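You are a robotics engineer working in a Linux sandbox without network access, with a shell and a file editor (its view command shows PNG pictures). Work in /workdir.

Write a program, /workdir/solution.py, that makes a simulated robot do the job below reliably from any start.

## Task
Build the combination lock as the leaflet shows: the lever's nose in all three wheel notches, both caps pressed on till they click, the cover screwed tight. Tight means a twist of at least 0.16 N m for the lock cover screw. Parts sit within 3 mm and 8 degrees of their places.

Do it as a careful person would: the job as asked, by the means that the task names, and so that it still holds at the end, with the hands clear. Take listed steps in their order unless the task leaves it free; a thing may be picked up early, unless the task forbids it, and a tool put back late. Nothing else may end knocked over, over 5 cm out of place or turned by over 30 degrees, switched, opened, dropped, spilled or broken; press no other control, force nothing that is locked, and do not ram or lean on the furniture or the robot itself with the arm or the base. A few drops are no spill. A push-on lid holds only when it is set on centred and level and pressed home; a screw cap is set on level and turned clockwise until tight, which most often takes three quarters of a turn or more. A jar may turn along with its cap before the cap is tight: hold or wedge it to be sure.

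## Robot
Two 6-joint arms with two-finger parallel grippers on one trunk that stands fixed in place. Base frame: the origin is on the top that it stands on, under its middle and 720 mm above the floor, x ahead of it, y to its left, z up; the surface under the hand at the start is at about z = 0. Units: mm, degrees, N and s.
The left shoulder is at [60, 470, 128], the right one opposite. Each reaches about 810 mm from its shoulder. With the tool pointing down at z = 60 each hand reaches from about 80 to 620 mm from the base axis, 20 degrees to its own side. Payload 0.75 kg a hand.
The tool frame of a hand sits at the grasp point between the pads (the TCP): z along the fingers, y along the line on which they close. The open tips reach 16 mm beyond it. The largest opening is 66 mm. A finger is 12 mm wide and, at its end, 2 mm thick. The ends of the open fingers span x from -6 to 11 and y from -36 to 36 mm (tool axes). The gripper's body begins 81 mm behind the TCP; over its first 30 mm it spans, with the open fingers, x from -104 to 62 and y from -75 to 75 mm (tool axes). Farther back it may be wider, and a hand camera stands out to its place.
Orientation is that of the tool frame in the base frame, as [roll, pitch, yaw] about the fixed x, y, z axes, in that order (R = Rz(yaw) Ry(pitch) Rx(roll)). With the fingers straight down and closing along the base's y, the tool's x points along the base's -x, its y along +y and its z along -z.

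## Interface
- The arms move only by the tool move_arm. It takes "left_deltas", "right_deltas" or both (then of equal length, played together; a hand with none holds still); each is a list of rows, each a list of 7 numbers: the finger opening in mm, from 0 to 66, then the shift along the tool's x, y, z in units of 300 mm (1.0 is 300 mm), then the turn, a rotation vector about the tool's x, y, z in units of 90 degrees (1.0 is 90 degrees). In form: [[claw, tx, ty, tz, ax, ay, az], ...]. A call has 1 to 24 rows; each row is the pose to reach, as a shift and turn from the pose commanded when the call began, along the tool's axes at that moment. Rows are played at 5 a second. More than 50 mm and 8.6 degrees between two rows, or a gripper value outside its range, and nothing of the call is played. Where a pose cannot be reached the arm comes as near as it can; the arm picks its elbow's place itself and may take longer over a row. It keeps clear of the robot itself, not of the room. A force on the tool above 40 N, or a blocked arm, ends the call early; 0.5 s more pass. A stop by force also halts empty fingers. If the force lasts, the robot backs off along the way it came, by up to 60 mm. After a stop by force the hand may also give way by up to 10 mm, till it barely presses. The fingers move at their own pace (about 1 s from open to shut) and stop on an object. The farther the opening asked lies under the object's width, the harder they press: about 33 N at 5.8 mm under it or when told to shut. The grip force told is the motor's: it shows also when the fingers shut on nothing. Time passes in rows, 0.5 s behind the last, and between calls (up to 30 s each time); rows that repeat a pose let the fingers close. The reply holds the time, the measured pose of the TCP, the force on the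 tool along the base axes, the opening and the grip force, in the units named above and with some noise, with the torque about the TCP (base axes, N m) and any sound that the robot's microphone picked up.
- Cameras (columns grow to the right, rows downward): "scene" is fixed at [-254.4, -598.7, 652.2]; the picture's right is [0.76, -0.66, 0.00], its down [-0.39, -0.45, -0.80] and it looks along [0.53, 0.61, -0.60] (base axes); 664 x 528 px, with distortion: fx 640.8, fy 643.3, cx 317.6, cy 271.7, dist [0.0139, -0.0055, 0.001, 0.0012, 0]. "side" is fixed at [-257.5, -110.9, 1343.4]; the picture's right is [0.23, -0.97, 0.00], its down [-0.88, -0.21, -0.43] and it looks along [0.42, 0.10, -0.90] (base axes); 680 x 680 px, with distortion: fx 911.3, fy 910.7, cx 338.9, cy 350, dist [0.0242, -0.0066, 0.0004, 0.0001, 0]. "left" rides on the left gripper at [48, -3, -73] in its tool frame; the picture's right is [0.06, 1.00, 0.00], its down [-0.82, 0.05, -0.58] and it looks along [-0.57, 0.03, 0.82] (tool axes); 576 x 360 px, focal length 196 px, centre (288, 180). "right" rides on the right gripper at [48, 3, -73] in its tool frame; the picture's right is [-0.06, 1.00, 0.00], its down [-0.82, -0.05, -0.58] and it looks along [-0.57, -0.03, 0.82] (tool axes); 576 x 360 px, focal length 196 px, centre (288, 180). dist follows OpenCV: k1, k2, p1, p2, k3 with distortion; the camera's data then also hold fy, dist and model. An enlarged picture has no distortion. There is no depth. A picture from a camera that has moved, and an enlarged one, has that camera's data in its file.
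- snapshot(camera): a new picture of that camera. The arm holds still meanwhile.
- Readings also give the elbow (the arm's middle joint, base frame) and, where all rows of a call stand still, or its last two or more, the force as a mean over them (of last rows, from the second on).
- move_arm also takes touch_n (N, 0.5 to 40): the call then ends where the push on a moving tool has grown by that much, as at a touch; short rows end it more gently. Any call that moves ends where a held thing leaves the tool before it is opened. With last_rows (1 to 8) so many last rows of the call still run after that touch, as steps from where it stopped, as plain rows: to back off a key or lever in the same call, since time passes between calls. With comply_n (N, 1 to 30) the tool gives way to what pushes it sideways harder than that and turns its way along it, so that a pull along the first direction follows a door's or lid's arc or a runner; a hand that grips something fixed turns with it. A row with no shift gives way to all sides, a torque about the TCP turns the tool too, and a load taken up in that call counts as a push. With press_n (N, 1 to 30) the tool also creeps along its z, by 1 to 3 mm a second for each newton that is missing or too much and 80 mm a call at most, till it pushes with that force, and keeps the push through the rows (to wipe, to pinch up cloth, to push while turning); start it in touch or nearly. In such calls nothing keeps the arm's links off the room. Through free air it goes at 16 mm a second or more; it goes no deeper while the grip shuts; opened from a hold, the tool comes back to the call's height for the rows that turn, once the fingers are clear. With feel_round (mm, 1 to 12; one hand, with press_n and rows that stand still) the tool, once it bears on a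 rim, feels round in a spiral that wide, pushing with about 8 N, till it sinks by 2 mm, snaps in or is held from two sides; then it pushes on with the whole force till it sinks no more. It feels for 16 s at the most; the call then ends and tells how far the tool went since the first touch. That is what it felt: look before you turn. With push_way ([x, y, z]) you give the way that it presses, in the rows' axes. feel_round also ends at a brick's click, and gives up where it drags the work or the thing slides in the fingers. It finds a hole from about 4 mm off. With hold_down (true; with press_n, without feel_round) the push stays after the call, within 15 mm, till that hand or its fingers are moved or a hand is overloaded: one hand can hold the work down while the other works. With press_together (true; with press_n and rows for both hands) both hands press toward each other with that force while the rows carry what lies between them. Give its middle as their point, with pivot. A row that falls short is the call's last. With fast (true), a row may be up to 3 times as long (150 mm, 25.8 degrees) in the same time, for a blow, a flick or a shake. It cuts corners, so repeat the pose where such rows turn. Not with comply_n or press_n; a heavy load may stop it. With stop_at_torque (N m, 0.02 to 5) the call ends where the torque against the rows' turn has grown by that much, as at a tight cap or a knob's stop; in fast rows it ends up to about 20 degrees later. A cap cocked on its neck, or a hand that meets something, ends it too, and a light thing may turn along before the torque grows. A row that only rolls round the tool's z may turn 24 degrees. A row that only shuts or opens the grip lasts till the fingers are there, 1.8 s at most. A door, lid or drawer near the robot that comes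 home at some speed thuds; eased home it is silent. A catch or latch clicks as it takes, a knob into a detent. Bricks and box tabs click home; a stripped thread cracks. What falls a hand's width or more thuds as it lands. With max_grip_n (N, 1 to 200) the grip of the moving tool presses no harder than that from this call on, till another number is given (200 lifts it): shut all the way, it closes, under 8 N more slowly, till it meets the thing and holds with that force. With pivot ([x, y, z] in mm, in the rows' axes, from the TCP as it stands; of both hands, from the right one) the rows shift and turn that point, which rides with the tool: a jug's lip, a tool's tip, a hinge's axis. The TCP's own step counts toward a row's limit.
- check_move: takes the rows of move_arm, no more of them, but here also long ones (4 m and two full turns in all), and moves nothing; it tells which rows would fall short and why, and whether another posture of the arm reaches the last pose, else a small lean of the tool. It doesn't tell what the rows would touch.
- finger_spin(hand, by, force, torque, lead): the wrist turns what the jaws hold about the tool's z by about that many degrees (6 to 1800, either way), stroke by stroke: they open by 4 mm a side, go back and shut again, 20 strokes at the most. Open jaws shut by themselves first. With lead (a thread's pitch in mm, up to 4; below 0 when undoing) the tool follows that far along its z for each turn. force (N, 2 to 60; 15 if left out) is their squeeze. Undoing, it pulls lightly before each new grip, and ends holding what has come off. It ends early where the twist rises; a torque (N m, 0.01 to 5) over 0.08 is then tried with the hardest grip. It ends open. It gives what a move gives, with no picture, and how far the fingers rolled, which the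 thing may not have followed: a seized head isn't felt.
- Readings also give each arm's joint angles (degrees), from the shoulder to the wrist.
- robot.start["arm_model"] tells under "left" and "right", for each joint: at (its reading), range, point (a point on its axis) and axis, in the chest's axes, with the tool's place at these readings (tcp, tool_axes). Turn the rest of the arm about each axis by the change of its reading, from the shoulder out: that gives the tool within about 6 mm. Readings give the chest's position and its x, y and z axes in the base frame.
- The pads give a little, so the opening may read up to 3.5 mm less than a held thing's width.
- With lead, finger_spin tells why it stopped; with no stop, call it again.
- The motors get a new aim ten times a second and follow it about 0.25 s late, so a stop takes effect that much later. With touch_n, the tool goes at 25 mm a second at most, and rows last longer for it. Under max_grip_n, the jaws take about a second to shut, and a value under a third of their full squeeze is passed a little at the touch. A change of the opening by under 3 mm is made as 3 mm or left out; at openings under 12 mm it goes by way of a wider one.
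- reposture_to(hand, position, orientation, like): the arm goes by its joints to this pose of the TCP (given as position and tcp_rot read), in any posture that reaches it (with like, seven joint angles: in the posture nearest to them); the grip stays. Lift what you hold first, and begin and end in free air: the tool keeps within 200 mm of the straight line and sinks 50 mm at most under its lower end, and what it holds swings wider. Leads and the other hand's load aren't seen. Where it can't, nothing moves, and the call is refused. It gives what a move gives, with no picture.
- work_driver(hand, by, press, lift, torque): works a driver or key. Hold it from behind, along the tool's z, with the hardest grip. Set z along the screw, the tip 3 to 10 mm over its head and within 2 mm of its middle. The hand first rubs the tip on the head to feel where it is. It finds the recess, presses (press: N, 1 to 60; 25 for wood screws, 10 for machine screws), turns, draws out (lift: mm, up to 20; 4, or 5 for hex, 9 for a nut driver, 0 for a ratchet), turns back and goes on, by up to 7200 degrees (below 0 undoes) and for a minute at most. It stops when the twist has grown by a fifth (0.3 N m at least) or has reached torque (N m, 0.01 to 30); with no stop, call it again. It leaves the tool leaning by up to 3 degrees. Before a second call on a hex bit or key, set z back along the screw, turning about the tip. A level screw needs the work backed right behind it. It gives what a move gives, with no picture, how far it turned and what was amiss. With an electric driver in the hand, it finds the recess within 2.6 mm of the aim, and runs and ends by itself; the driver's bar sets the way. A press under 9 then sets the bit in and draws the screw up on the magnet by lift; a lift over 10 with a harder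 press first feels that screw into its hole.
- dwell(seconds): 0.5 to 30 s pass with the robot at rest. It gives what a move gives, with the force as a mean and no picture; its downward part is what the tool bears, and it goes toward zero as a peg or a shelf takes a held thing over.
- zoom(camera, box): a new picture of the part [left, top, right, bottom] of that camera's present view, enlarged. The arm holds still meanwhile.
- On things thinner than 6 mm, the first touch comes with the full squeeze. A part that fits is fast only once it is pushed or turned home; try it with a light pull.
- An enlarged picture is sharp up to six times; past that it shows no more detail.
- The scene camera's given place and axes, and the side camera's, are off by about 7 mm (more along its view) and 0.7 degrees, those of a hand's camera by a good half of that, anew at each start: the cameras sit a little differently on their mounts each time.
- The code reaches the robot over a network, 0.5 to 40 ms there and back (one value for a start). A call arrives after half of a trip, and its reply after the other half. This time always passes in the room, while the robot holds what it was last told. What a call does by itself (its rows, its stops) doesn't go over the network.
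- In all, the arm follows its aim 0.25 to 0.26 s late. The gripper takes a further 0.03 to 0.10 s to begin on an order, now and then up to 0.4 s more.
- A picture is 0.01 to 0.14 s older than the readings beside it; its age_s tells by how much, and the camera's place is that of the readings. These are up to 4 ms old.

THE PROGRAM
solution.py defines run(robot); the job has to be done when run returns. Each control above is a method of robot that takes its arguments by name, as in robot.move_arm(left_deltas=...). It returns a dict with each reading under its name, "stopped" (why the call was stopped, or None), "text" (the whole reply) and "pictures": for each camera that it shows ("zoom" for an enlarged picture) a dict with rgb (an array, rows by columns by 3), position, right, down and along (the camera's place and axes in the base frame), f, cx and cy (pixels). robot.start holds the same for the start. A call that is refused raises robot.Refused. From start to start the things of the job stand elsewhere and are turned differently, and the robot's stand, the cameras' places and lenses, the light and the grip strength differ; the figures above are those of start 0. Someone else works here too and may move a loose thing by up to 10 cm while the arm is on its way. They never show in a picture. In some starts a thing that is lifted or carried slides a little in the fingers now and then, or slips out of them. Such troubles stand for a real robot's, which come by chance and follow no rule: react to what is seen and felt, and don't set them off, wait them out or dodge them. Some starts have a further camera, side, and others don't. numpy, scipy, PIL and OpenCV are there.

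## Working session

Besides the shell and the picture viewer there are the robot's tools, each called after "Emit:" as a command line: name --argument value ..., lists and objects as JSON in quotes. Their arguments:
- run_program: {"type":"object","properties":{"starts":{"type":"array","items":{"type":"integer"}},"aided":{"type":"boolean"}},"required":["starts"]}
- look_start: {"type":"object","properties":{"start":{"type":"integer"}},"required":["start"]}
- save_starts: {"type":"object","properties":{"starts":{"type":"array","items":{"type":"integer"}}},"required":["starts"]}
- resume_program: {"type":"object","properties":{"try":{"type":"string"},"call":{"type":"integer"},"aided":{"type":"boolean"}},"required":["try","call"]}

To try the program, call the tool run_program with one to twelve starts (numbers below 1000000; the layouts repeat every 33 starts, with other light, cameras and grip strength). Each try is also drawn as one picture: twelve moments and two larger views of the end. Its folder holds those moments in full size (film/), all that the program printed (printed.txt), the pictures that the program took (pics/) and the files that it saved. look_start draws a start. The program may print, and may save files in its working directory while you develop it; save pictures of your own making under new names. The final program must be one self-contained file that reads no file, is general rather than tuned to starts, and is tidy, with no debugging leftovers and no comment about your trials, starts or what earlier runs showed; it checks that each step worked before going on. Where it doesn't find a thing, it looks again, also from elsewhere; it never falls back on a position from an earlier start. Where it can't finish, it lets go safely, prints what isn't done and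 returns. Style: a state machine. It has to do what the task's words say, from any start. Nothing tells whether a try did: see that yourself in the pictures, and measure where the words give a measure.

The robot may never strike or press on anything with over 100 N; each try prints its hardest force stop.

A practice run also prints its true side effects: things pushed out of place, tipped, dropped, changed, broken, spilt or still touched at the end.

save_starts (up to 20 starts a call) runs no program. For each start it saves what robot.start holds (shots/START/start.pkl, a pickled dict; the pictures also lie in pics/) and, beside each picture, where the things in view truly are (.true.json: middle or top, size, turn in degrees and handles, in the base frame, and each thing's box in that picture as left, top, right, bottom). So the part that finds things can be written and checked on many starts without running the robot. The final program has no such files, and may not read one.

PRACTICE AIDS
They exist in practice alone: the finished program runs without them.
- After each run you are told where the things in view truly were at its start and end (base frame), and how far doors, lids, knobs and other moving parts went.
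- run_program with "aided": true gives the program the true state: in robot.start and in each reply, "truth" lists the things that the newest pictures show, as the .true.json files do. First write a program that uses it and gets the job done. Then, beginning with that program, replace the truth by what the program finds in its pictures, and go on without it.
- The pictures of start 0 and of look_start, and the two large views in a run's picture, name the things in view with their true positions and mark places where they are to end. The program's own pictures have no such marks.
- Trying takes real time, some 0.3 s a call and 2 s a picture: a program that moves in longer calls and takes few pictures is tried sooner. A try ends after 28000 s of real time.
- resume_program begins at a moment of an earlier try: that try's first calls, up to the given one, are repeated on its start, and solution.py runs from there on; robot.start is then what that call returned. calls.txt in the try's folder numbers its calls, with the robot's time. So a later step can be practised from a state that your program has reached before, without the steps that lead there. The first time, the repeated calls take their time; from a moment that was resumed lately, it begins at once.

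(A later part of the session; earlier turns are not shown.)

```bash
cd /workdir && cat src/75_handling.py src/20_arm.py
```

```text
# ---------------------------------------------------------------- motions and sightings that the states share

LOW_WAYS, HIGH_WAYS = (0, 70, 110, 150, 190, 230, 270, 310), (130, 190, 230, 70, 0)
WIGGLES = (3, 0, 0), (-3, 0, 0), (0, 1.5, 0), (0, -1.5, 0), (0, 0, 1.5), (0, 0, -1.5), (6, 0, 0), (-6, 0, 0)
STAR = np.vstack([np.eye(3), -np.eye(3)])


def look(arm, shape, pose, margin):
    """A picture that is enlarged round a thing."""
    return take_view(arm, (apply(pose, shape.corners)[:, None] + margin * STAR).reshape(-1, 3))


def likeliest(fits):
    """The first of some fits, unless another is clearly better."""
    return max(fits, key=lambda found: found.score + 0.03 * (found is fits[0]))


class Handling:
    """The arms, the bench and the part in hand."""

    def __init__(self, robot):
        self.link = Link(robot)
        self.arms = Arm(self.link, 'left'), Arm(self.link, 'right')
        self.bench = Bench()
        self.space = self.bench.space()
        self.part = self.move = None
        self.gripped = self.held = None     # the part's pose on the tool, as taken and as last seen
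        self.seat = None                    # its place in the lock, turned the way it is held
        self.nudge = np.zeros(2)

    @property
    def arm(self):
        return self.move.arm

    @property
    def lock(self):
        return self.bench.lock.pose

    @property
    def others(self):
        return self.bench.others(self.part)

    def partner(self, arm):
        return self.arms[arm is self.arms[0]]

    def travel(self, arm, T, load=None):
        """Take the hand, and the points of what it holds, to a pose by a clear way."""
        if not arm.in_step:
            arm.regain_step()
        if load is None:
            path = self.space.route(arm, T, hand_points(arm.opening), HIGH_WAYS)
        else:
            path = self.space.route(arm, T, np.vstack([hand_points(self.move.width), load]), LOW_WAYS)
        arm.trim = np.zeros(6)
        if not arm.follow((path[:1], 25), (path[1:-1], 40), (path[-1:], 18)):
            raise Trouble('the arm was stopped on its way')

    def park(self, arm):
        if norm(arm.pose[:3, 3] - parking(arm)[:3, 3]) > 30:
            self.travel(arm, parking(arm))

    def hover(self, arm, T, opening):
        arm.opening = opening
        self.travel(arm, shift(z=14) @ T)
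        arm.land(T, 1.0, tries=1)

    def rise(self, arm, height):
        T = arm.forward(arm.aim)
        if not arm.go(arm.forward(raised(arm, T, T[Z, 3] + height)), 12):
            raise Trouble('the arm was stopped while rising')

    def holding(self):
        return self.held is not None and self.arm.read('grip_width') > 2

    def check_hold(self):
        if not self.holding():
            raise Trouble(f'the {self.part.name} is not in the fingers')

    def carry(self, goal):
        self.travel(self.arm, goal @ inv(self.held), apply(self.held, self.part.shape.skin))
        self.check_hold()

    def let_go(self):
        self.held = None
        self.arm.grip(jaw_opening(self.move.width))
        self.rise(self.arm, HOVER)

    def feel_down(self):
        """Lower what is held until it rests on something."""
        arm = self.arm
        lowest = apply(arm.pose @ self.held, self.part.shape.corners)[:, Z].min()
        for _ in range(int(lowest / 5) + 1):
            if not arm.go(shift(z=-5) @ arm.forward(arm.aim), 5) or (arm.pose - arm.forward(arm.aim))[Z, 3] > 5:
                break

    def stations(self):
        return self.space.stations(self.part.kind, placed([self.bench.tray]))

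    def least_lift(self, T, most):
        """How little above a pose the fingers have room to open."""
        lifts = np.arange(0, most + 0.1, 0.5)
        free = np.isfinite(self.space.crowding(shift(z=lifts - 0.8) @ T, hand_points(jaw_opening(self.move.width))))
        return lifts[free.argmax()] if free.any() else most

    def sight_lock(self, *views):
        """Correct the lock's place by a picture from where the hand is."""
        lid = next((part for part in self.bench.parts if part.kind is cover and part.fitted), None)
        shape, place = (COVER, lid.seat) if lid else (BASE, np.eye(4))
        views = [look(self.arm, shape, self.lock @ place, 0), *views]
        others = self.others + placed([self.part])
        found = fit(shape, self.lock @ place, views, (2, 2, 0.02, 0.002, 0.002, 0.6), 2.0, others=others, slack=0.05)
        if found.seen > 80:
            self.bench.place_lock(found.pose @ inv(place))

    def sight_held(self):
        """Measure how the part sits in the fingers, where it may have slid down, and where the lock is."""
        part = self.part
        part.pose = self.arm.pose @ self.held
        view = look(self.arm, part.shape, part.pose, 10)
        view.gap = self.move.width + 2
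        if part.kind is not cover:
            self.sight_lock(view)
        fits = [fit(part.shape, shift(z=-slid) @ view.tool @ self.gripped, [view], (1.0, 0.15, 0.6, 0.3, 1.5, 1.5), 1.5,
                    axes=view.tool) for slid in (0, 3, 6)]
        found = likeliest(fits)
        note('  HELD', pose_step(inv(view.tool) @ found.pose @ inv(self.gripped)), [round(f.score, 2) for f in fits]) #dev
        if found.score < 0.25:
            raise Trouble(f'the {part.name} sits askew in the fingers')
        self.held = inv(view.tool) @ found.pose

    def sight_seated(self):
        """The pose of the part where it was let go in the lock, and its height over the seat."""
        part = self.part
        part.pose = self.lock @ self.seat
        view = look(self.arm, part.shape, part.pose, 10)
        self.sight_lock(view)
        seat = self.lock @ self.seat
        fits = [fit(part.shape, shift(z=high) @ seat, [view], (0.4, 0.4, 2, 1.5, 1.5, 4), 2.0, others=self.others)
                for high in (0, 4, 8)]
        found = likeliest(fits)
        note('SEATED', part.name, pose_step(inv(seat) @ found.pose), [round(f.score, 2) for f in fits]) #dev
        if found.score < 0.3:
            raise Trouble(f'the {part.name} is not in the lock')
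        part.pose = found.pose
        return view, part.middle[Z] - apply(seat, part.shape.middle)[Z]

    def home(self, height=0.0):
        """The tool's pose with the held part over its seat."""
        return shift(*self.nudge, height) @ self.lock @ self.seat @ inv(self.held)

    def height(self):
        """How far the held part is above its seat."""
        return (self.arm.pose @ self.held - self.lock @ self.seat)[Z, 3]

    def lower(self, height, beyond=(0,)):
        """Lower the held part, with further pushes if it lags; tells whether it went along."""
        for push in beyond:
            moved = self.arm.go(self.home(height - push), 3)
            note('  push', round(height, 1), push, self.arm.pose[:3, 3] - self.home(height)[:3, 3], self.arm.read('wrist_force'), self.arm.read('grip_width')) #dev
            self.check_hold()
            if not moved or self.height() < height + 3:
                return moved
        return False

    def wiggle(self, height):
        """Turn and rock the part a little while it is pushed down; tells whether it came free."""
        axis = self.lock @ self.seat
        height = max(height, self.height() - 6)
        for turn, x, y in WIGGLES:
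            self.arm.go(axis @ shift(x, y) @ rot(Z, turn) @ inv(axis) @ self.home(height), 2)
            note('  wiggle', turn, x, y, self.height() - height, self.arm.read('wrist_force')) #dev
            if self.height() < height + 2.5:
                return self.lower(height)
        return False

    def sight_driver(self, *views):
        """Measure how the screwdriver sits in the fingers; it may have slid along its axis or sagged."""
        views = [look(self.arm, DRIVER, self.arm.pose @ self.held, 10), *views]
        for view in views:
            view.gap = self.move.width + 2
        tool = views[0].tool
        pose = tool @ self.held
        found = likeliest([fit(DRIVER, pose @ shift(z=slid), views, (3, 1, 3, 1.5, 3, 1), 4, axes=tool, slack=0.05)
                           for slid in (0, -6, 6)])
        self.part.pose = fit(DRIVER, found.pose, views, (2, 1, 2, 1.5, 2, 1), 1, axes=tool, slack=0.05).pose
        note('  driver in hand', pose_step(inv(pose) @ self.part.pose), round(found.score, 2)) #dev
        self.held = inv(tool) @ self.part.pose

    def take_over(self, move, back):
        """Let the other hand take the screwdriver, coming at it along its fingers from `back` away."""
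        giver, taker = self.arm, move.arm
        self.sight_driver()
        self.space = self.bench.space()
        self.hover(taker, self.part.pose @ move.grip @ shift(z=-back), jaw_opening(move.width) + 4)
        pose = giver.pose @ self.held
        fingers = finger_shape(round(giver.read('grip_width'), 1)), giver.pose
        found = fit(DRIVER, pose, [look(taker, DRIVER, pose, 10)], (2, 2, 1, 1.5, 1.5, 0.01), 4, axes=pose, others=[fingers])
        note('  in giver', pose_step(inv(pose) @ found.pose), round(found.score, 2)) #dev
        grasp = found.pose @ move.grip
        reached = taker.go(grasp @ shift(z=-back), 8) and taker.go(grasp @ shift(z=-25), 8)
        taker.learn_trim(1.0)
        if not (reached and taker.go(grasp, 5) and 17 < taker.grip(0) < 36):
            taker.grip(jaw_opening(move.width) + 4)
            taker.go(grasp @ shift(z=-back), 8)
            raise Trouble('the second hand did not get hold of the screwdriver')
        giver.grip(jaw_opening(self.move.width) + 4)
        self.move, self.held, self.gripped = move, inv(move.grip), inv(move.grip)
        giver.go(giver.forward(giver.aim) @ shift(z=-100), 12)
        self.park(giver)
        self.space = self.bench.space(self.part)
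        self.check_hold()

    def driving_pose(self, head):
        """The screwdriver's pose on a screw head, as upright as the arm can hold it, the wrist wound back."""
        arm = self.arm
        for lean in np.arange(0, 15, 1.0):
            poses = shift(*head) @ rot(Z, heading(head - arm.shoulder)) @ rot(Y, -lean) @ rot(Z, np.arange(0, 360, 10))
            wound = abs(np.nan_to_num(arm.inverse(poses @ inv(self.held))[:, 5], nan=999) + 140 * arm.sign)
            pose = poses[wound.argmin()]
            if np.isfinite(self.space.posture_cost(arm, shift(z=np.array([0, 24])) @ pose @ inv(self.held))).all():
                return pose
        raise Trouble('a screw is out of reach for the screwdriver')


# ---------------------------------------------------------------- arms

UPPER_ARM, FOREARM, HAND_LENGTH, ELBOW_CRANK = 305.9, 300.0, 199.74, 11.22
JOINT_LOW = np.array([-170, -100, 20, -110, 14, -170])
JOINT_HIGH = np.array([170, 66, 172, 110, 122, 170])
DEAD_BAND = np.array([0.3, 0.5, 0.5, 0.2, 0.2, 0.35])
RUN_UP = np.array([0.6, 0, 0, 1.0, 0, 1.0])
LINK_WEIGHTS = (1.06e-3, 0.7e-3, 1.2e-3)
ROW_TURN, MAX_ROWS, WIDE_OPEN = 6.0, 24, 66.0


class Link:
    """The robot's controls, with the newest readings kept."""

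    def __init__(self, robot):
        self.robot, self.reading, self.clicks = robot, robot.start, 0

    def call(self, control, **arguments):
        try:
            reply = getattr(self.robot, control)(**arguments)
        except self.robot.Refused as refusal:
            raise Trouble(f'{control} was refused: {refusal}') from refusal
        if 'left_position' in reply:
            self.reading = reply
            self.clicks += any(line.startswith('heard') and ('snap' in line or 'click' in line)
                               for line in reply['text'].splitlines())
        return reply


class Arm:
    """One arm. Poses and joints are true ones, that is readings corrected by the calibration."""

    def __init__(self, link, side):
        self.link, self.side = link, side
        self.sign = -1 if side == 'left' else 1
        self.shoulder = np.array([60.0, -470.0 * self.sign, 128.0])
        self.stand = shift(*self.shoulder)      # where the shoulder truly is
        self.offset = np.zeros(6)
        self.trim = np.zeros(6)
        self.opening = WIDE_OPEN
        self.command = self.told_joints(self.read_pose())
        self.aim = self.command.copy()
        self.in_step = False
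        picture = link.reading['pictures'][side]
        self.lens = np.array([picture['cx'], picture['cy'], picture['f']], float)
        self.frame = np.array(np.shape(picture['rgb'])[1::-1])
        self.told_mount = inv(self.read_pose()) @ told_camera(picture)
        self.mount = self.told_mount.copy()

    def frames(self, joints):
        """Poses of the shoulder, the elbow, the wrist's three joints and the tool."""
        q = np.moveaxis(np.asarray(joints, float), -1, 0)
        waist = self.stand @ rot(Z, self.sign * q[0])
        elbow = waist @ rot(Y, q[1] + ELBOW_CRANK) @ shift(z=UPPER_ARM)
        wrist = elbow @ rot(Y, q[2] - 90 - ELBOW_CRANK) @ shift(x=FOREARM)
        hand = wrist @ rot(X, self.sign * q[3]) @ rot(Y, q[4]) @ rot(X, self.sign * q[5])
        return elbow, wrist, hand @ rot(Y, 90) @ shift(z=HAND_LENGTH)

    def forward(self, joints):
        return self.frames(joints)[-1]

    def inverse(self, T):
        """Joints for tool poses, elbow up; NaN where out of reach."""
        T = inv(self.stand) @ T
        wrist = T[..., :3, 3] - HAND_LENGTH * T[..., :3, Z]
        out, high = norm(wrist[..., :2], axis=-1), wrist[..., Z]
        span = np.hypot(out, high)
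        cosine = (UPPER_ARM ** 2 + span ** 2 - FOREARM ** 2) / (2 * UPPER_ARM * span)
        lean = np.arctan2(out, high) - np.arccos(np.where(abs(cosine) < 1, cosine, np.nan))
        pitch = np.degrees(np.arctan2(UPPER_ARM * np.cos(lean) - high, out - UPPER_ARM * np.sin(lean)))
        W = rot(Y, -pitch) @ rot(Z, -heading(wrist)) @ T @ rot(Y, -90)
        second = np.degrees(lean) - ELBOW_CRANK
        return np.stack([self.sign * heading(wrist), second, pitch + 90 - second,
                         self.sign * np.degrees(np.arctan2(W[..., 1, 0], -W[..., 2, 0])),
                         np.degrees(np.arccos(np.clip(W[..., 0, 0], -1, 1))),
                         self.sign * np.degrees(np.arctan2(W[..., 0, 1], W[..., 0, 2]))], -1)

    def read(self, name):
        return self.link.reading[f'{self.side}_{name}']

    def read_pose(self):
        turn = Rotation.from_euler('xyz', self.read('tcp_rot'), degrees=True)
        return make_pose(self.read('position'), turn.as_matrix())

    def told_joints(self, T):
        """The joint readings that go with a tool pose as the robot tells it."""
        return self.inverse(self.stand @ shift(*-self.shoulder) @ T)

    @property
    def joints(self):
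        return self.told_joints(self.read_pose()) + self.offset

    @property
    def pose(self):
        return self.forward(self.joints)

    def command_for(self, joints):
        """The command under which the arm hangs at these joints."""
        nudged = joints + np.vstack([np.zeros(6), 0.1 * np.eye(6)])
        energy = sum(weight * frame[:, Z, 3] for weight, frame in zip(LINK_WEIGHTS, self.frames(nudged)))
        return joints - self.offset + self.trim + (energy[1:] - energy[0]) / np.radians(0.1)

    def send(self, commands, **options):
        """Play joint commands as rows; tells whether all of them were played."""
        for first in range(0, len(commands), MAX_ROWS):
            chunk = np.array(commands[first:first + MAX_ROWS])
            steps = pose_step(inv(self.forward(self.command)) @ self.forward(chunk))
            rows = [[float(self.opening), *map(float, step / ([300] * 3 + [90] * 3))] for step in steps]
            reply = self.link.call('move_arm', **{f'{self.side}_deltas': rows}, **options)
            self.command = chunk[-1]
            if reply['stopped'] or 'out of reach' in reply['text']:
                self.lose_step()
                return False
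        return True

    def lose_step(self):
        """After a stop the robot holds the arm where it is; count further rows from there."""
        self.aim = self.joints
        self.command, self.in_step = self.command_for(self.aim), False

    def regain_step(self):
        """In free air, give the arm an absolute command so that relative rows add up again."""
        self.aim, self.trim = self.joints, np.zeros(6)
        self.command = self.command_for(self.aim)
        T = shift(*self.shoulder) @ inv(self.stand) @ self.forward(self.command)
        angles = Rotation.from_matrix(T[:3, :3]).as_euler('xyz', degrees=True)
        self.link.call('reposture_to', hand=self.side, position=T[:3, 3].tolist(),
                       orientation=angles.tolist(), like=np.insert(self.command, 2, 0).tolist())
        self.in_step = True

    def between(self, path, speed):
        """Joints along a path of waypoints, at most `speed` mm or a row's turn apart."""
        fine = np.vstack([np.linspace(a, b, 8, endpoint=False) for a, b in zip(path, path[1:])] + [path[-1]])
        poses = self.forward(fine)
        steps = pose_step(inv(poses[:-1]) @ poses[1:])
        effort = np.maximum(norm(steps[:, :3], axis=1) / speed, norm(steps[:, 3:], axis=1) / ROW_TURN)
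        clock = np.r_[0, np.cumsum(effort + 1e-9)]
        ticks = np.linspace(0, clock[-1], int(np.ceil(clock[-1])) + 1)[1:]
        return np.array([np.interp(ticks, clock, joint) for joint in fine.T]).T

    def follow(self, *legs, **options):
        """Play legs of (waypoints, speed), leading each moving joint by its friction."""
        commands, drive = [], np.zeros(6)
        for waypoints, speed in legs:
            if np.isnan(waypoints).any():
                raise Trouble('a pose is out of reach')
            for aim in self.between(np.vstack([self.aim, waypoints]), speed):
                drive, self.aim = np.clip(drive + (aim - self.aim) / 0.1, -1, 1), aim
                commands.append(self.command_for(aim) + DEAD_BAND * drive)
        return self.send(commands + commands[-1:], **options)

    def straight(self, start, end):
        """Waypoints on the line between two poses."""
        step = pose_step(inv(start) @ end)
        count = int(norm(step[:3]) / 12) + 1
        return self.inverse(np.array([start @ small_pose(step * k / count) for k in range(1, count + 1)]))

    def go(self, T, speed=15.0, **options):
        return self.follow((self.straight(self.forward(self.aim), T), speed), **options)

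    def come_down(self, T, clear=0.0, speed=5.0):
        """Come down onto a pose, each joint from the same side every time and in line from `clear` above it."""
        above, in_line = shift(z=clear + 14) @ T, shift(z=clear) @ T
        approach = self.straight(self.forward(self.aim), above)
        run_up = approach[-1:] - RUN_UP
        descent = np.vstack([self.straight(above, in_line), self.straight(in_line, T)])
        return self.follow((approach, 18), (run_up, 18), (descent, speed))

    def learn_trim(self, gain):
        self.trim -= np.clip(gain * (self.joints - self.aim), -1, 1)

    def land(self, T, tolerance, clear=0.0, tries=4):
        """Come down onto a pose in free air, again and again until it is met."""
        for attempt in range(tries):
            if not self.come_down(T, clear):
                raise Trouble('the arm met something on its way down')
            error = self.pose[:3, 3] - T[:3, 3]
            note('  land', error, (self.joints - self.aim)) #dev
            self.learn_trim(0.5 if attempt else 0.8)
            if norm(error * (1, 1, 0.7)) < tolerance:
                break
        return error

    def roll(self, degrees):
        """Turn the last joint alone."""
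        steps = np.outer(np.linspace(0, degrees, int(abs(degrees) / 20) + 2)[1:], np.eye(6)[5])
        self.aim = self.aim + steps[-1]
        if not self.send(self.command + steps):
            raise Trouble('the wrist was stopped')

    def grip(self, opening):
        """Work the fingers on the spot; gives the opening they reach."""
        self.opening = float(np.clip(opening, 0, WIDE_OPEN))
        self.send([self.command] * 2)
        return self.read('grip_width')


def told_camera(picture):
    return make_pose(picture['position'], np.array([picture['right'], picture['down'], picture['along']]).T)
```

```bash
cd /workdir && cat src/70_bench.py
```

```text
# ---------------------------------------------------------------- the survey of the bench

SURVEY_ROWS = {'left': (80, 230, 380, 540), 'right': (-40, -180, -310)}
SURVEY_COLUMNS = (90, 270, 450), (130, 340, 490)
SURVEY_BOX = np.array([0.25, 0, 0.75, 0.5])     # the part of the picture above the fingers
BENCH_LOW, BENCH_HIGH = (-0.11, -0.16, -0.75), (0.13, 0.16, 0.5)
HOLLOW_KINDS, PEGGED_KINDS = (post_cap, lever_cap, plunger), (wheel, spacer, disc)
LEANS = [rot(Z, way) @ rot(Y, lean) @ rot(Z, -way) for lean, step in ((18, 60), (36, 36)) for way in range(0, 360, step)]
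PEG_SHOULDER, BACK_ROW, REACH, TALLEST, WALL = 18.0, 440, 600, 104.0, 1000.0


def survey_postures(arm, lap):
    """Joints from which a hand's camera sees the bench from many sides; each lap gives other ones."""
    rows = SURVEY_ROWS[arm.side]
    spots = [(x, y) for columns, order in zip(SURVEY_COLUMNS, (rows, rows[::-1]))
             for row, y in enumerate(order) for x in columns[::1 - 2 * (row % 2)]]
    for k, spot in enumerate(spots, 31 * lap):
        tools, way, slant = camera_poses(arm, spot, 320)
        joints = np.nan_to_num(arm.inverse(tools), nan=999)
        hand = apply(tools, hand_points(WIDE_OPEN)[::3])
        safe = (np.all((joints > JOINT_LOW) & (joints < JOINT_HIGH), -1) & (arm.frames(joints)[0][:, Y, 3] < 490)
                & np.all((hand > (20, -600, 140)) & (hand < (560, 490, 600)), (1, 2))
                & (norm(tools[:, :2, 3], axis=1) > 175) & (norm(hand[..., :2], axis=-1).min(1) > 70))
        cost = (abs(joints[:, 5] - 130 * np.sin(0.9 * k)) / 30 + abs(wrap(way - 137.5 * k)) / 60
                + abs(slant - (24 if k % 3 else 10)) / 10)
        if safe.any():
            yield joints[np.argmin(np.where(safe, cost, np.inf))]


def parking(arm):
    return shift(380, -370 * arm.sign, 230) @ rot(Z, 25 * arm.sign) @ DOWN


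def silhouette(view, things, grow):
    """The pixels that (shape, pose) pairs cover."""
    mask = np.zeros(view.size[::-1], np.uint8)
    for shape, pose in things:
        for solid in shape.solids:
            pixels, depth = view.project(apply(pose, solid))
            if depth.min() > 10:
                cv2.fillConvexPoly(mask, cv2.convexHull(np.rint(pixels).astype(np.int32)), 1)
    return cv2.dilate(mask, np.ones((2 * grow + 1, 2 * grow + 1)))


def open_pixels(view):
    return 1 - silhouette(view, [view.fingers], 3)


def mosaic(views, height):
    """The median of all views laid onto the map at a height; NaN where under two see it."""
    layers = np.full((*MAP_SHAPE, 3, len(views)), 255, np.uint8)
    count = np.zeros(MAP_SHAPE, int)
    for k, view in enumerate(views):
        laid = view.from_above(np.dstack([view.rgb, 255 * open_pixels(view)]), MAP_CORNER, CELL, MAP_SHAPE, height)
        seen = laid[..., 3] == 255
        layers[seen, :, k] = laid[seen, :3]
        count += seen
    layers.sort(kind='stable')
    middle = [np.take_along_axis(layers, index[..., None, None], 3)[..., 0] for index in ((count - 1) // 2, count // 2)]
    return np.where(count[..., None] >= 2, np.mean(middle, 0, np.float32), np.nan)


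def tint(rgb, white):
    red, green, blue = np.moveaxis(np.log((rgb + 4) / (white + 4), dtype=np.float32), -1, 0)
    return np.stack([red - green, blue - green, green], -1)


def like_bench(tints):
    return np.all((tints > BENCH_LOW) & (tints < BENCH_HIGH), -1)


def bar(reach, turn):
    ends = np.rint(reach * (1 + np.outer((-1, 1), rot(Z, turn)[:2, X]))).astype(int).tolist()
    return cv2.line(np.zeros((2 * reach + 1, 2 * reach + 1), np.uint8), *ends, 1)


@lru_cache(maxsize=48)
def edge_maps(view, level):
    """The strength of edges in a picture, 0 to 255, for eight directions of their normal."""
    right, down = (cv2.Sobel(log_picture(view, level), -1, *order, scale=0.25) for order in ((1, 0), (0, 1)))
    turns = rot(Z, 22.5 * np.arange(8))[:, :2, X].tolist()
    return np.array([255 * edge_strength(cos * right + sin * down, cos * down - sin * right)
                     for cos, sin in turns], np.uint8)


def best_views(views, point, others, count):
    """The nearest views that show a point."""
    def shows(view):
        return view.inside(view.project(point)[0], 6) and not any(
            shape.hides(apply(inv(pose), [point]), apply(inv(pose), view.eye), 0)[0]
            for shape, pose in [*others, view.fingers])
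    return sorted(filter(shows, views), key=lambda view: norm(view.eye - point) / view.focal)[:count]


def search(shape, attitudes, spot, floors, views, others):
    """For each attitude of a shape, the pose near a spot in which its edges match the views best."""
    span, trials = shape.grain * np.arange(-6, 7), []
    for levels, attitude in product(np.split(floors, np.flatnonzero(np.diff((floors + 1) // 22)) + 1), attitudes):
        offsets, pose = np.transpose(grid(span, span, levels - levels.mean())), shift(*spot, levels.mean()) @ attitude
        middle, total, count = apply(pose, shape.middle), np.zeros(len(offsets)), 0
        for view in views:
            _, pixels, normals, scale = seen_edges(shape, pose, view, others)
            if len(pixels) > 6:
                level = int(np.clip(np.log2(shape.grain * scale.mean()), 0, 4))
                maps, few = edge_maps(view, level), slice(None, None, len(pixels) // 80 + 1)
                moved = pixels[few, None] + view.project(middle + offsets)[0] - view.project(middle)[0]
                column, row = np.clip(np.rint(moved / 2 ** level), 0, np.array(maps.shape[:0:-1]) - 1).astype(int).T
                total += maps[np.rint(heading(normals[few]) / 22.5).astype(int) % 8, row, column].sum(1) / 255
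                count += len(moved)
        trials.append(Fit(shift(*offsets[total.argmax()]) @ pose, total.max() / (count + 20), count))
    trials.sort(key=lambda trial: -trial.score)
    starts = []
    for trial in trials:
        if trial.score > max(0.8 * trials[0].score, 0.2) and len(starts) < 4 and all(
                norm(pose_step(inv(pose) @ trial.pose) / [8, 8, 8, 20, 20, 20]) > 1 for pose in starts):
            starts.append(trial.pose)
    return starts


def merit(part, found, views, others, white):
    """The score of a fit, lessened if what it covers has another hue than the part."""
    shape = part.shape
    if not found.score or shape.radius > 60:
        return found.score
    points = apply(found.pose, shape.middle + 0.75 * (shape.skin - shape.middle))
    colours = [sample(view.rgb, view.project(points)[0])
               for view in best_views(views, apply(found.pose, shape.middle), others, 7) or views]
    hue = np.median(tint(np.vstack(colours).astype(np.float32), white), 0)[:2]
    note('    hue', part.name, hue, round(found.score, 2)) if len(views) < 4 else None #dev
    return found.score * np.exp(-(max(norm(hue - part.colour[:2]) - 0.2, 0) / 0.12) ** 2)


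def lettering(pose, views):
    """How much of the cover's yellow lettering shows where it should be."""
    points = apply(pose, np.transpose(grid(range(28, 50), range(8, 16), [62])))
    colours = [sample(log_picture(view, 0), view.project(points)[0]) for view in views
               if view.inside(view.project(points)[0]).all()]
    return np.median([np.std(colour[:, 0] - colour[:, 1]) for colour in colours] or [0])


def hollowness(shape, pose, views, others):
    """Above zero if a part's bore shows where it should be, below zero if it shows at the other end."""
    around = np.c_[rot(Z, np.arange(0, 360, 30))[:, :2, X], np.zeros(12)]
    votes = [0.0]
    for view, (height, sign) in product(views, ((-0.6, 1), (2 * shape.middle[Z] + 0.6, -1))):
        centre = apply(pose, (0, 0, height))
        facing = -sign * pose[:3, Z] @ unit(view.eye - centre)
        if facing > 0.3 and best_views([view], centre, others, 1):
            bore, rim = (np.median(sample(log_picture(view, 0), view.project(
                apply(pose, share * shape.breadth * around + (0, 0, height)))[0]).max(-1)) for share in (0.12, 0.39))
            votes.append(sign * facing * (rim - bore - 0.35))
    return sum(votes)


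def find_notch(pose, view, others):
    """A wheel's pose, turned to where its notch shows best."""
    def clarity(turned):
        _, pixels, normals, scale = seen_edges(NOTCH, turned, view, others)
        return find_edges(view, pixels, normals, np.hypot(0.6 * scale, 0.8))[1].mean() if len(pixels) > 12 else 0

    turned = max(pose @ rot(Z, np.arange(0, 360, 3)), key=clarity)
    return turned if clarity(turned) > 1.25 * clarity(pose) > 0 else pose


def examine(kind, spot, floor, views, others, leans=()):
    """The best pose of a thing near a spot, on a floor given as a height map.

    Where the floor is uneven the thing may lean; `leans` are the turns from which that is tried.
    """
    shape = kind.shape
    under, around = (np.unique(floor[map_cells(spot + np.transpose(grid(span, span)))]) - 0.3
                     for span in ((-8, 8), shape.radius * np.linspace(-1, 1, 7)))
    if kind in PEGGED_KINDS and under.max() > 0:
        under = np.union1d(under, PEG_SHOULDER - 0.3)
    middle = np.r_[spot, under.max() + apply(kind.rests[0], shape.middle)[Z] + 2]
    others = [(other, pose) for other, pose in others
              if norm(apply(pose, other.middle) - middle) < other.radius + shape.radius + 40]
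    views = best_views(views, middle, others, 7)

    def refine(pose, reach, tilt=0.1, lift=0.7):
        found = fit(shape, pose, views, (reach, reach, lift, tilt, tilt, 8), reach, others=others)
        return found if found.seen > 60 else Fit(pose)

    def best(fits):
        return max(fits, key=lambda found: found.score, default=Fit(None))

    attitudes = kind.attitudes(min(15, 120 * shape.grain / shape.radius))
    found = best(refine(pose, 1.2 * shape.grain) for pose in search(shape, attitudes, spot, under, views, others))
    if len(views) < 2 or not (found.score or leans):
        return Fit(None)
    if kind is cover and found.score:
        return refine(max((found.pose, found.pose @ rot(Z, 180)), key=lambda pose: lettering(pose, views)), 3)
    if len(around) > 1 and found.score < 0.65:
        attitudes = [kind.grounded(lean @ attitude) for lean in leans for attitude in attitudes]
        starts = search(shape, attitudes, spot, np.arange(around[0], under[-1] + 6, 4), views, others)
        leaning = best(refine(refine(pose, 3.5, 12, 4).pose, 2.0, 8, 3) for pose in [found.pose] * bool(found.score) + starts)
        if leaning.score > found.score + 0.05:
            return leaning
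    if found.score and kind in HOLLOW_KINDS and abs(found.pose[Z, Z]) > 0.9 and hollowness(shape, found.pose, views, others) < 0:
        return refine(found.pose @ shape.flip, 1.0)
    return found


class Survey:
    """Pictures of the whole bench, and what can be found in them."""

    def __init__(self, views):
        self.views, self.examined, self.mosaics = views, {}, {}
        near = mosaic(views, 5)[map_cells(np.transpose(grid(range(30, 480, 6), range(-250, 450, 6))))]
        hues = tint(near, np.ones(3))[:, :2]
        self.white = np.median(near[norm(hues - np.nanmedian(hues, 0), axis=1) < 0.1], 0)

    def tints(self, height):
        """The map's colours at a height; zero where they are not known."""
        if height not in self.mosaics:
            self.mosaics[height] = np.nan_to_num(tint(mosaic(self.views, height), self.white))
        return self.mosaics[height]

    def verdicts(self, view, known):
        """For each pixel, as three masks, whether it shows the bench top, a known thing or something else."""
        colour = tint(cv2.GaussianBlur(view.rgb, (0, 0), 1.5).astype(np.float32), self.white)
        bench = cv2.erode(like_bench(colour).astype(np.uint8), np.ones((3, 3)))
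        thing = silhouette(view, known, 2)
        return np.dstack([bench & ~thing, thing, ~bench & ~thing]) & open_pixels(view)[..., None]

    def votes(self, masks, level):
        laid = [view.from_above(mask, MAP_CORNER, CELL, MAP_SHAPE, level) for view, mask in zip(self.views, masks)]
        return np.moveaxis(sum(laid), -1, 0)

    @cached_property
    def leaflet(self):
        """A height map of the leaflet, which leans back from its white lower margin."""
        white = np.clip(self.tints(5)[..., 2], 0, 0.8) * (norm(self.tints(5)[..., :2], axis=-1) < 0.2)
        x, y, turn = grid(range(BACK_ROW, 620, 4), range(-200, 500, 15), np.arange(-9, 10, 1.5))
        poses, margin = shift(x, y) @ rot(Z, turn), np.transpose(grid([4], range(-210, 211, 14), [0]))
        on, before = (white[map_cells(apply(poses, margin - (back, 0, 0)))].mean(1) for back in (0, 9))
        return draw_solids([(LEAFLET, poses[np.argmax(2 * on - before)])])

    def obstacles(self, known):
        """A height map of what stands on the bench besides the known things: all that no view sees through.

        The bench's left edge is taken for a wall.
        """
        masks = [self.verdicts(view, known) for view in self.views]
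        bench, thing, other = self.votes(masks, 0)
        labels = ndimage.label(reshaped((bench + thing > 0) & (other <= 2 * bench), cv2.MORPH_OPEN, 4, 4))[0]
        taken = (labels != np.bincount(labels[labels > 0]).argmax()) & (footprints(known, 6) == 0)
        solid = reshaped(taken, cv2.MORPH_OPEN, 32, 32)
        for view, mask in zip(self.views, masks):
            mask[..., 0] &= cv2.warpPerspective(1 - solid, view.homography(MAP_CORNER, CELL, 0), view.size)
        height = np.full(MAP_SHAPE, TALLEST, np.float32)
        for level in (90, 75, 62, 50, 35, 20):
            bench, _, other = self.votes(masks, level)
            height[(reshaped((bench >= 2) | (bench > other), cv2.MORPH_OPEN, 8, 8) > 0) & (height > level)] = level
        height = np.where(self.leaflet > 0, self.leaflet, solid * cv2.dilate(solid * height, np.ones((9, 9))))
        (near, far), (left, _) = map_cells(np.array([[220, 420], [BACK_ROW, 420]]))
        height[:, left + int(np.median(np.c_[solid[near:far, left:], np.ones(far - near)].argmax(1))):] = WALL
        return height

    def blobs(self, part, heights, taken, known):
        """Spots where a patch of the part's colour and size has plain or known surroundings, and how clear each is."""
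        half, reach, response = part.shape.breadth / 2 / CELL, int(1.2 * part.shape.radius / CELL) + 4, 0
        for height in heights:
            unlike = np.minimum(50 * norm((self.tints(height) - part.colour) * (3, 3, 1), axis=-1) + 10, 255)
            unlike = cv2.GaussianBlur(unlike.astype(np.float32), (0, 0), 0.3 * half)
            around = np.min([cv2.morphologyEx(unlike, cv2.MORPH_CLOSE, bar(reach, turn)) for turn in range(0, 180, 30)], 0)
            response = np.maximum(response, 1 - unlike / around)
        plain = (like_bench(self.tints(5)) & self.tints(5).any(-1) | known).astype(np.float32)
        inner, outer = (cv2.boxFilter(plain, -1, (size, size), normalize=False) for size in (2 * reach + 1, 2 * reach + 21))
        response = response * ((outer - inner) / ((2 * reach + 21) ** 2 - (2 * reach + 1) ** 2)) ** 2
        peaks = np.argwhere((response == ndimage.maximum_filter(response, int(2 * half))) & (response > 0.04) & ~taken)
        for peak in sorted(map(tuple, peaks), key=lambda peak: -response[peak]):
            if not taken[peak]:
                labels = ndimage.label(response >= 0.5 * response[peak])[0]
                blob = labels == labels[peak]
                taken = taken | blob
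                yield MAP_CORNER + CELL * np.argwhere(blob).mean(0), response[peak]

    def find(self, part, floors, others, barred=0, heights=(5, 15, 24)):
        """Look for a part on the bench or on `floors`; sets its pose, if one fits, and adds to its leads."""
        floor = draw_solids(floors)
        taken = reshaped(draw_solids([robot_body(), *others]) > floor, cv2.MORPH_DILATE, 7, 7) + barred > 0
        taken[:map_cells(np.zeros(2))[X]] = taken[map_cells(np.full(2, REACH))[X]:] = True
        known = (footprints(others + floors, 10) > 0) | (part.shape.radius > 50)
        best, leads = 0.22, []
        self.log = [] #dev
        for spot, clarity in islice(self.blobs(part, (60,) if part.kind is cover else heights, taken, known), 10):
            key = part.kind, *np.rint(spot), len(floors)
            if key not in self.examined:
                self.examined[key] = examine(part.kind, spot, floor, self.views, others)
            found = self.examined[key]
            score = merit(part, found, self.views, others, self.white)
            self.log.append((spot, clarity, score, found.pose)) #dev
            leads.append((score + clarity, spot))
            if score > best and not taken[map_cells(apply(found.pose, part.shape.middle))]:
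                best, part.pose = score, found.pose
            if best > (0.42 if part.kind is screw else 0.5):
                break
        part.leads += [spot for promise, spot in sorted(leads, key=lambda lead: -lead[0])[:4] if promise > 0.3]
        note('FOUND', part.name, [(*s.round().astype(int).tolist(), round(float(l), 2), round(float(c), 2)) for s, l, c, p in self.log], None if part.pose is None else pose_step(part.pose)) #dev


class Bench:
    """What is known of the things on the bench."""

    def __init__(self):
        self.lock, self.driver = Part('lock base', base, BRONZE), Part('screwdriver', driver, RED)
        self.board, self.tray = Part('board', board, WOOD), Part('tray', tray, WOOD)
        self.parts, self.pegs = leaflet(), []
        self.obstacles = np.zeros(MAP_SHAPE, np.float32)
        self.white = None   # the colour of the bench top

    @property
    def floors(self):
        return placed([self.board, self.tray]) + self.pegs

    @property
    def assembly(self):
        return placed([self.lock, *(part for part in self.parts if part.fitted)])

    @property
    def loose(self):
        return [part for part in (self.driver, *self.parts) if not part.fitted]

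    def others(self, but=None):
        return self.assembly + placed([part for part in self.loose if part is not but])

    def space(self, but=None, trim=0):
        """The room for moving one part; near it the generous outline of obstacles can be trimmed."""
        obstacles = self.obstacles
        if trim:
            trimmed = cv2.erode(obstacles, np.ones((int(2 * trim / CELL) | 1,) * 2))
            obstacles = np.where(footprints(placed([but]), 110), trimmed, obstacles)
        return Space(obstacles, self.floors + self.others(but))

    def place_lock(self, pose):
        self.lock.pose = pose
        for part in self.parts:
            if part.fitted:
                part.pose = pose @ part.seat

    def confirm(self, thing, views, least=0.42):
        """Keep a thing's pose, corrected, only if the views show it there."""
        if thing.pose is not None:
            others = self.others(thing)
            views = best_views(views, thing.middle, [], 8)
            found = fit(thing.shape, thing.pose, views, (3, 3, 0.7, 0.1, 0.1, 2), 3, others=others)
            thing.pose = found.pose if merit(thing, found, views, others, self.white) > least else None

    def take_stock(self, survey):
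        """Find all things, the broadest first and strays on top of others last, and map what else stands about."""
        searched_before, self.white = self.white is not None, survey.white
        self.confirm(self.lock, survey.views, 0.3)
        if self.lock.pose is None:
            survey.find(self.lock, [], [], survey.leaflet)
        if self.lock.pose is None:
            raise Trouble('the lock base is not to be seen')
        self.place_lock(self.lock.pose)
        for thing in self.board, self.tray, *self.loose:
            self.confirm(thing, survey.views)
            thing.leads = []
        for floor in self.board, self.tray:
            if floor.pose is None:
                survey.find(floor, [], self.assembly + self.floors, survey.leaflet)

        def missing():
            return sorted((part for part in self.loose if part.pose is None), key=lambda part: -part.shape.breadth)

        for part in missing():
            if part.shape.breadth > 30:
                survey.find(part, self.floors, self.others(), survey.leaflet)
        self.obstacles = survey.obstacles(self.floors + self.others())
        for part in missing():
            if part.shape.breadth <= 30:
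                survey.find(part, self.floors, self.others(), self.obstacles)
        for part in missing() if searched_before else ():
            twins = placed([twin for twin in self.loose if (twin.kind, twin.colour) == (part.kind, part.colour)])
            survey.find(part, self.floors + self.others(), self.others(), survey.leaflet + footprints(twins, 3), (28, 45, 90))
        self.pegs = self.pegs or [(PEG, shift(*part.middle[:2])) for part in self.loose
                                  if part.kind in PEGGED_KINDS and part.pose is not None]

    def identify(self, part, spot, views):
        """Tell from near views whether a part lies at a spot, and how."""
        for other in self.loose:
            if other.pose is not None and norm(other.middle[:2] - spot) < 12:
                other.leads.insert(0, other.middle[:2])
                self.confirm(other, views, 1 if (other.kind, other.colour) == (part.kind, part.colour) else 0.42)
        others = self.others()
        found = examine(part.kind, spot, draw_solids(self.floors + others), views, others, LEANS)
        note('CLOSER', part.name, spot.round(), len(views), round(found.score, 2), found.pose is not None and pose_step(found.pose)) #dev
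        if merit(part, found, views, others, self.white) > 0.42:
            part.pose = found.pose
            self.obstacles[footprints(placed([part]), part.shape.breadth / 5) > 0] = 0
        return part.pose is not None


def placed(things):
    return [(thing.shape, thing.pose) for thing in things if thing.pose is not None]
```

```bash
cd /workdir && cat dev/h.py dev/log.py dev/ctx.py dev/lap.py; ls runs | tail -20
```

```text
import os, io, traceback, gzip, resource
REAL_LIMIT, TROUBLE_LIMIT = 4300, 4
_fit = fit; _ov = [0]; _T0 = time.time(); _OFF = [0]; QUIET = [False]
def _name(shape): return next((k for k, v in globals().items() if v is shape and k.isupper()), '?')
def fit(shape, pose, views, spread, reach, axes=np.eye(4), others=(), slack=0.3):
    f = _fit(shape, pose, views, spread, reach, axes, others, slack)
    if len(views) <= 2 and _name(shape) != '?' and sys._getframe(1).f_code.co_name != 'refine':
        fr = make_pose(apply(pose, shape.middle), axes[:3, :3]); _ov[0] += 1
        note('  fit', _ov[0], _name(shape), pose_step(inv(fr) @ f.pose @ inv(pose) @ fr), 'score %.2f n %d' % (f.score, f.seen))
        v = views[0]; im = np.clip(v.rgb[..., ::-1] * min(2., 110 / np.median(v.rgb)), 0, 255).astype('uint8').copy()
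        P, px, n, sc = seen_edges(shape, f.pose, v, others)
        for p in px: cv2.circle(im, tuple((p * 16).astype(int)), 10, (0, 255, 0), -1, cv2.LINE_AA, 4)
        cv2.putText(im, f'{_ov[0]} {_name(shape)} {f.score:.2f}', (4, 18), 0, .6, (0, 255, 255), 2); cv2.imwrite(f'ov{_ov[0]:03d}.jpg', im, [cv2.IMWRITE_JPEG_QUALITY, 80])
    return f
class _P(pickle.Pickler):
    def persistent_id(s, o):
        if isinstance(o, (Kind, Shape)) or (isinstance(o, type) and o.__name__ in ('Job', 'Bench', 'Part', 'Move', 'Arm', 'Link')):
            return next(k for k, v in globals().items() if v is o)
        if isinstance(o, (Logged, Space)): return 'None'
class _U(pickle.Unpickler):
    def persistent_load(s, k): return globals().get(k)
def checkpoint(job, state):
    n = len(LOG) - 1 + _OFF[0]
    note('==', state.__name__, job.part.name if job.part else '', 'call', n, 't', job.link.reading.get('t'), 'real %.0f cpu %.0f' % (time.time() - _T0, time.process_time()))
    if state.__name__ in ('plan', 'enter', 'inspect', 'run_down', 'hand_over', 'aim_driver', 'hand_back', 'clear', 'put_back'):
        keep = job.link.reading; job.link.reading = _strip(keep)
        with gzip.open(f'state_{n}.pkl', 'wb', 1) as f: _P(f).dump((job, state.__name__, n))
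        job.link.reading = keep
    if state.__name__ == 'plan': save_log()
    if state.__name__ in ('survey', 'choose'): note('RSS', resource.getrusage(resource.RUSAGE_SELF).ru_maxrss // 1024)
    late = time.time() - _T0 > REAL_LIMIT and state.__name__ in ('choose', 'survey', 'plan')
    if os.path.exists('/workdir/STOP') or late or (len(job.troubles) >= TROUBLE_LIMIT and state.__name__ == 'survey'):
        note('WATCHDOG'); save_log(); return True
def note_trouble(state, trouble):
    note('TROUBLE', state.__name__, repr(trouble))
    if not isinstance(trouble, Trouble): note(traceback.format_exc())
def load_job(path):
    with gzip.open('/workdir/runs/' + path) as f: return _U(f).load()
def run(robot):
    try:
        if RESUME:
            job, name, n = load_job(RESUME); _OFF[0] = n; job.link.robot = Logged(robot)
            if 'left_position' in robot.start: job.link.reading = robot.start
            job.space = job.bench.space(job.part); job.run(getattr(job, FIRST or name))
        else:
            job = Job(Logged(robot)); job.run(job.survey)
    finally:
        save_log()
import sys
RESUME = FIRST = None
import pickle, time
np.set_printoptions(precision=2, suppress=True, linewidth=200)
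LOG = []
def _strip(r):
    d = {k: v for k, v in r.items() if k != 'pictures'}
    d['pictures'] = {c: {k: v for k, v in p.items() if k != 'rgb'} for c, p in (r.get('pictures') or {}).items()}
    return d
class Logged:
    def __init__(s, robot):
        s.robot = robot; s.start = robot.start; s.Refused = robot.Refused
        LOG.append(('start', {}, _strip(robot.start)))
    def __getattr__(s, name):
        def f(**kw):
            r = getattr(s.robot, name)(**kw); LOG.append((name, kw, _strip(r)))
            extra = [l for l in r.get('text', '').splitlines() if l.split(':')[0].split('_')[0] not in ('left', 'right', 't', 'chest position', 'chest axes') and 'allow a turn' not in l]
            if extra and name not in ('zoom', 'snapshot'): note('  >>', name, ' | '.join(extra)[:400])
            return r
        return f
def save_log(): pickle.dump(LOG, open('log.pkl', 'wb'))
_out = None
def note(*a):
    global _out
    if _out is None: _out = open('notes.txt', 'a')
    print(f'[{len(LOG)-1}]', *a, file=_out, flush=True)
"""replay context of a dev run: R = Run('028_start3'); R.job(call), R.view(job, call), R.lines(regex)"""
from dev.off import *
import core, gzip, re
class _U(pickle.Unpickler):
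    def persistent_load(s, k): return vars(core).get(k)
    def find_class(s, m, n): return getattr(core, n) if not m.startswith(('numpy', 'collections', 'builtins')) else super().find_class(m, n)
class Run:
    def __init__(s, run):
        s.d = d = '/workdir/runs/' + run; s.L = L = pickle.load(open(d + '/log.pkl', 'rb'))
        fs = sorted((f for f in glob.glob(d + '/pics/*.png') if '/000_' not in f), key=lambda f: int(os.path.basename(f).split('_')[0]))
        s.files = dict(zip([i for i, l in enumerate(L) if l[0] in ('snapshot', 'zoom')], fs))
        s.states = sorted(int(f.split('_')[-1][:-4]) for f in glob.glob(d + '/state_*.pkl'))
        s.notes = [(int(l[1:l.index(']')]), l[l.index(']') + 1:].strip()) for l in open(d + '/notes.txt') if re.match(r'\[\d+\]', l)]
    def lines(s, pat): return [(n, l) for n, l in s.notes if re.search(pat, l)]
    def job(s, call):
        n = max(k for k in s.states if k <= call)
        with gzip.open(f'{s.d}/state_{n}.pkl') as f: job = _U(f).load()[0]
        for a in job.arms:
            if not hasattr(a, 'stand'): a.stand = shift(*a.shoulder)
        job.link.reading = s.reading(call); return job
    def reading(s, call): return next(r for n, kw, r in s.L[call::-1] if 'left_position' in r)
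    def view(s, job, call):
        n, kw, r = s.L[call]; job.link.reading = s.reading(call)
        p = dict(list(r['pictures'].values())[0]); p['rgb'] = cv2.imread(s.files[call])[..., ::-1].copy()
        return View(job.arms[kw['camera'] == 'right'], p)
def overlay(v, things, others=()):
    im = np.clip(v.rgb[..., ::-1] * min(2., 110 / np.median(v.rgb)), 0, 255).astype('uint8').copy()
    for shape, pose in things:
        for p in seen_edges(shape, pose, v, others)[1]: cv2.circle(im, tuple((p * 16).astype(int)), 10, (0, 255, 0), -1, cv2.LINE_AA, 4)
    return im
"""views of a survey lap of a full run, calibrated (cached):  lap(run, k) -> arms, views"""
from dev.off import *
from dev.off import _R
def lap(run, k):
    d = '/workdir/runs/' + run; L = pickle.load(open(d + '/log.pkl', 'rb'))
    for c in ('left', 'right'): L[0][2]['pictures'].setdefault(c, {})['rgb'] = np.zeros((360, 576, 3), 'uint8')
    R = _R(); R.start = L[0][2]; link = Link(R); arms = [Arm(link, 'left'), Arm(link, 'right')]
    fs = sorted((f for f in glob.glob(d + '/pics/*.png') if '/000_' not in f), key=lambda f: int(os.path.basename(f).split('_')[0]))
    files = dict(zip([i for i, l in enumerate(L) if l[0] in ('snapshot', 'zoom')], fs))
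    notes = open(d + '/notes.txt').read().splitlines(); at = lambda l: int(l[1:l.index(']')])
    a = [at(l) for l in notes if '== survey' in l][k]; b = next(at(l) for l in notes if ' CAL ' in l and at(l) > a); views = []
    for i, (n, kw, r) in enumerate(L[:b + 1]):
        if 'left_position' in r: link.reading = r
        if n == 'zoom' and i > a:
            p = dict(r['pictures']['zoom']); p['rgb'] = cv2.imread(files[i])[..., ::-1].copy(); v = View(arms[kw['camera'] == 'right'], p); v.i = i; views.append(v)
    f = f'{d}/calb{k}.pkl'
    if not os.path.exists(f):
        e = calibrate(arms, views); pickle.dump(([(a.offset, a.mount, a.stand) for a in arms], [v.correction for v in views], e), open(f, 'wb'))
    A, C, e = pickle.load(open(f, 'rb'))
    for a, (o, m, st) in zip(arms, A): a.offset, a.mount, a.stand = o, m, st
    for v, c in zip(views, C): v.correction = c; v.update()
    return arms, views
026_start14
026_start15
026_start16
026_start17
026_start18
026_start2
026_start21
026_start4
026_start5
026_start6
027_start0
027_start2
028_start1
028_start16
028_start19
028_start20
028_start22
028_start3
028_start8
028_start9
```

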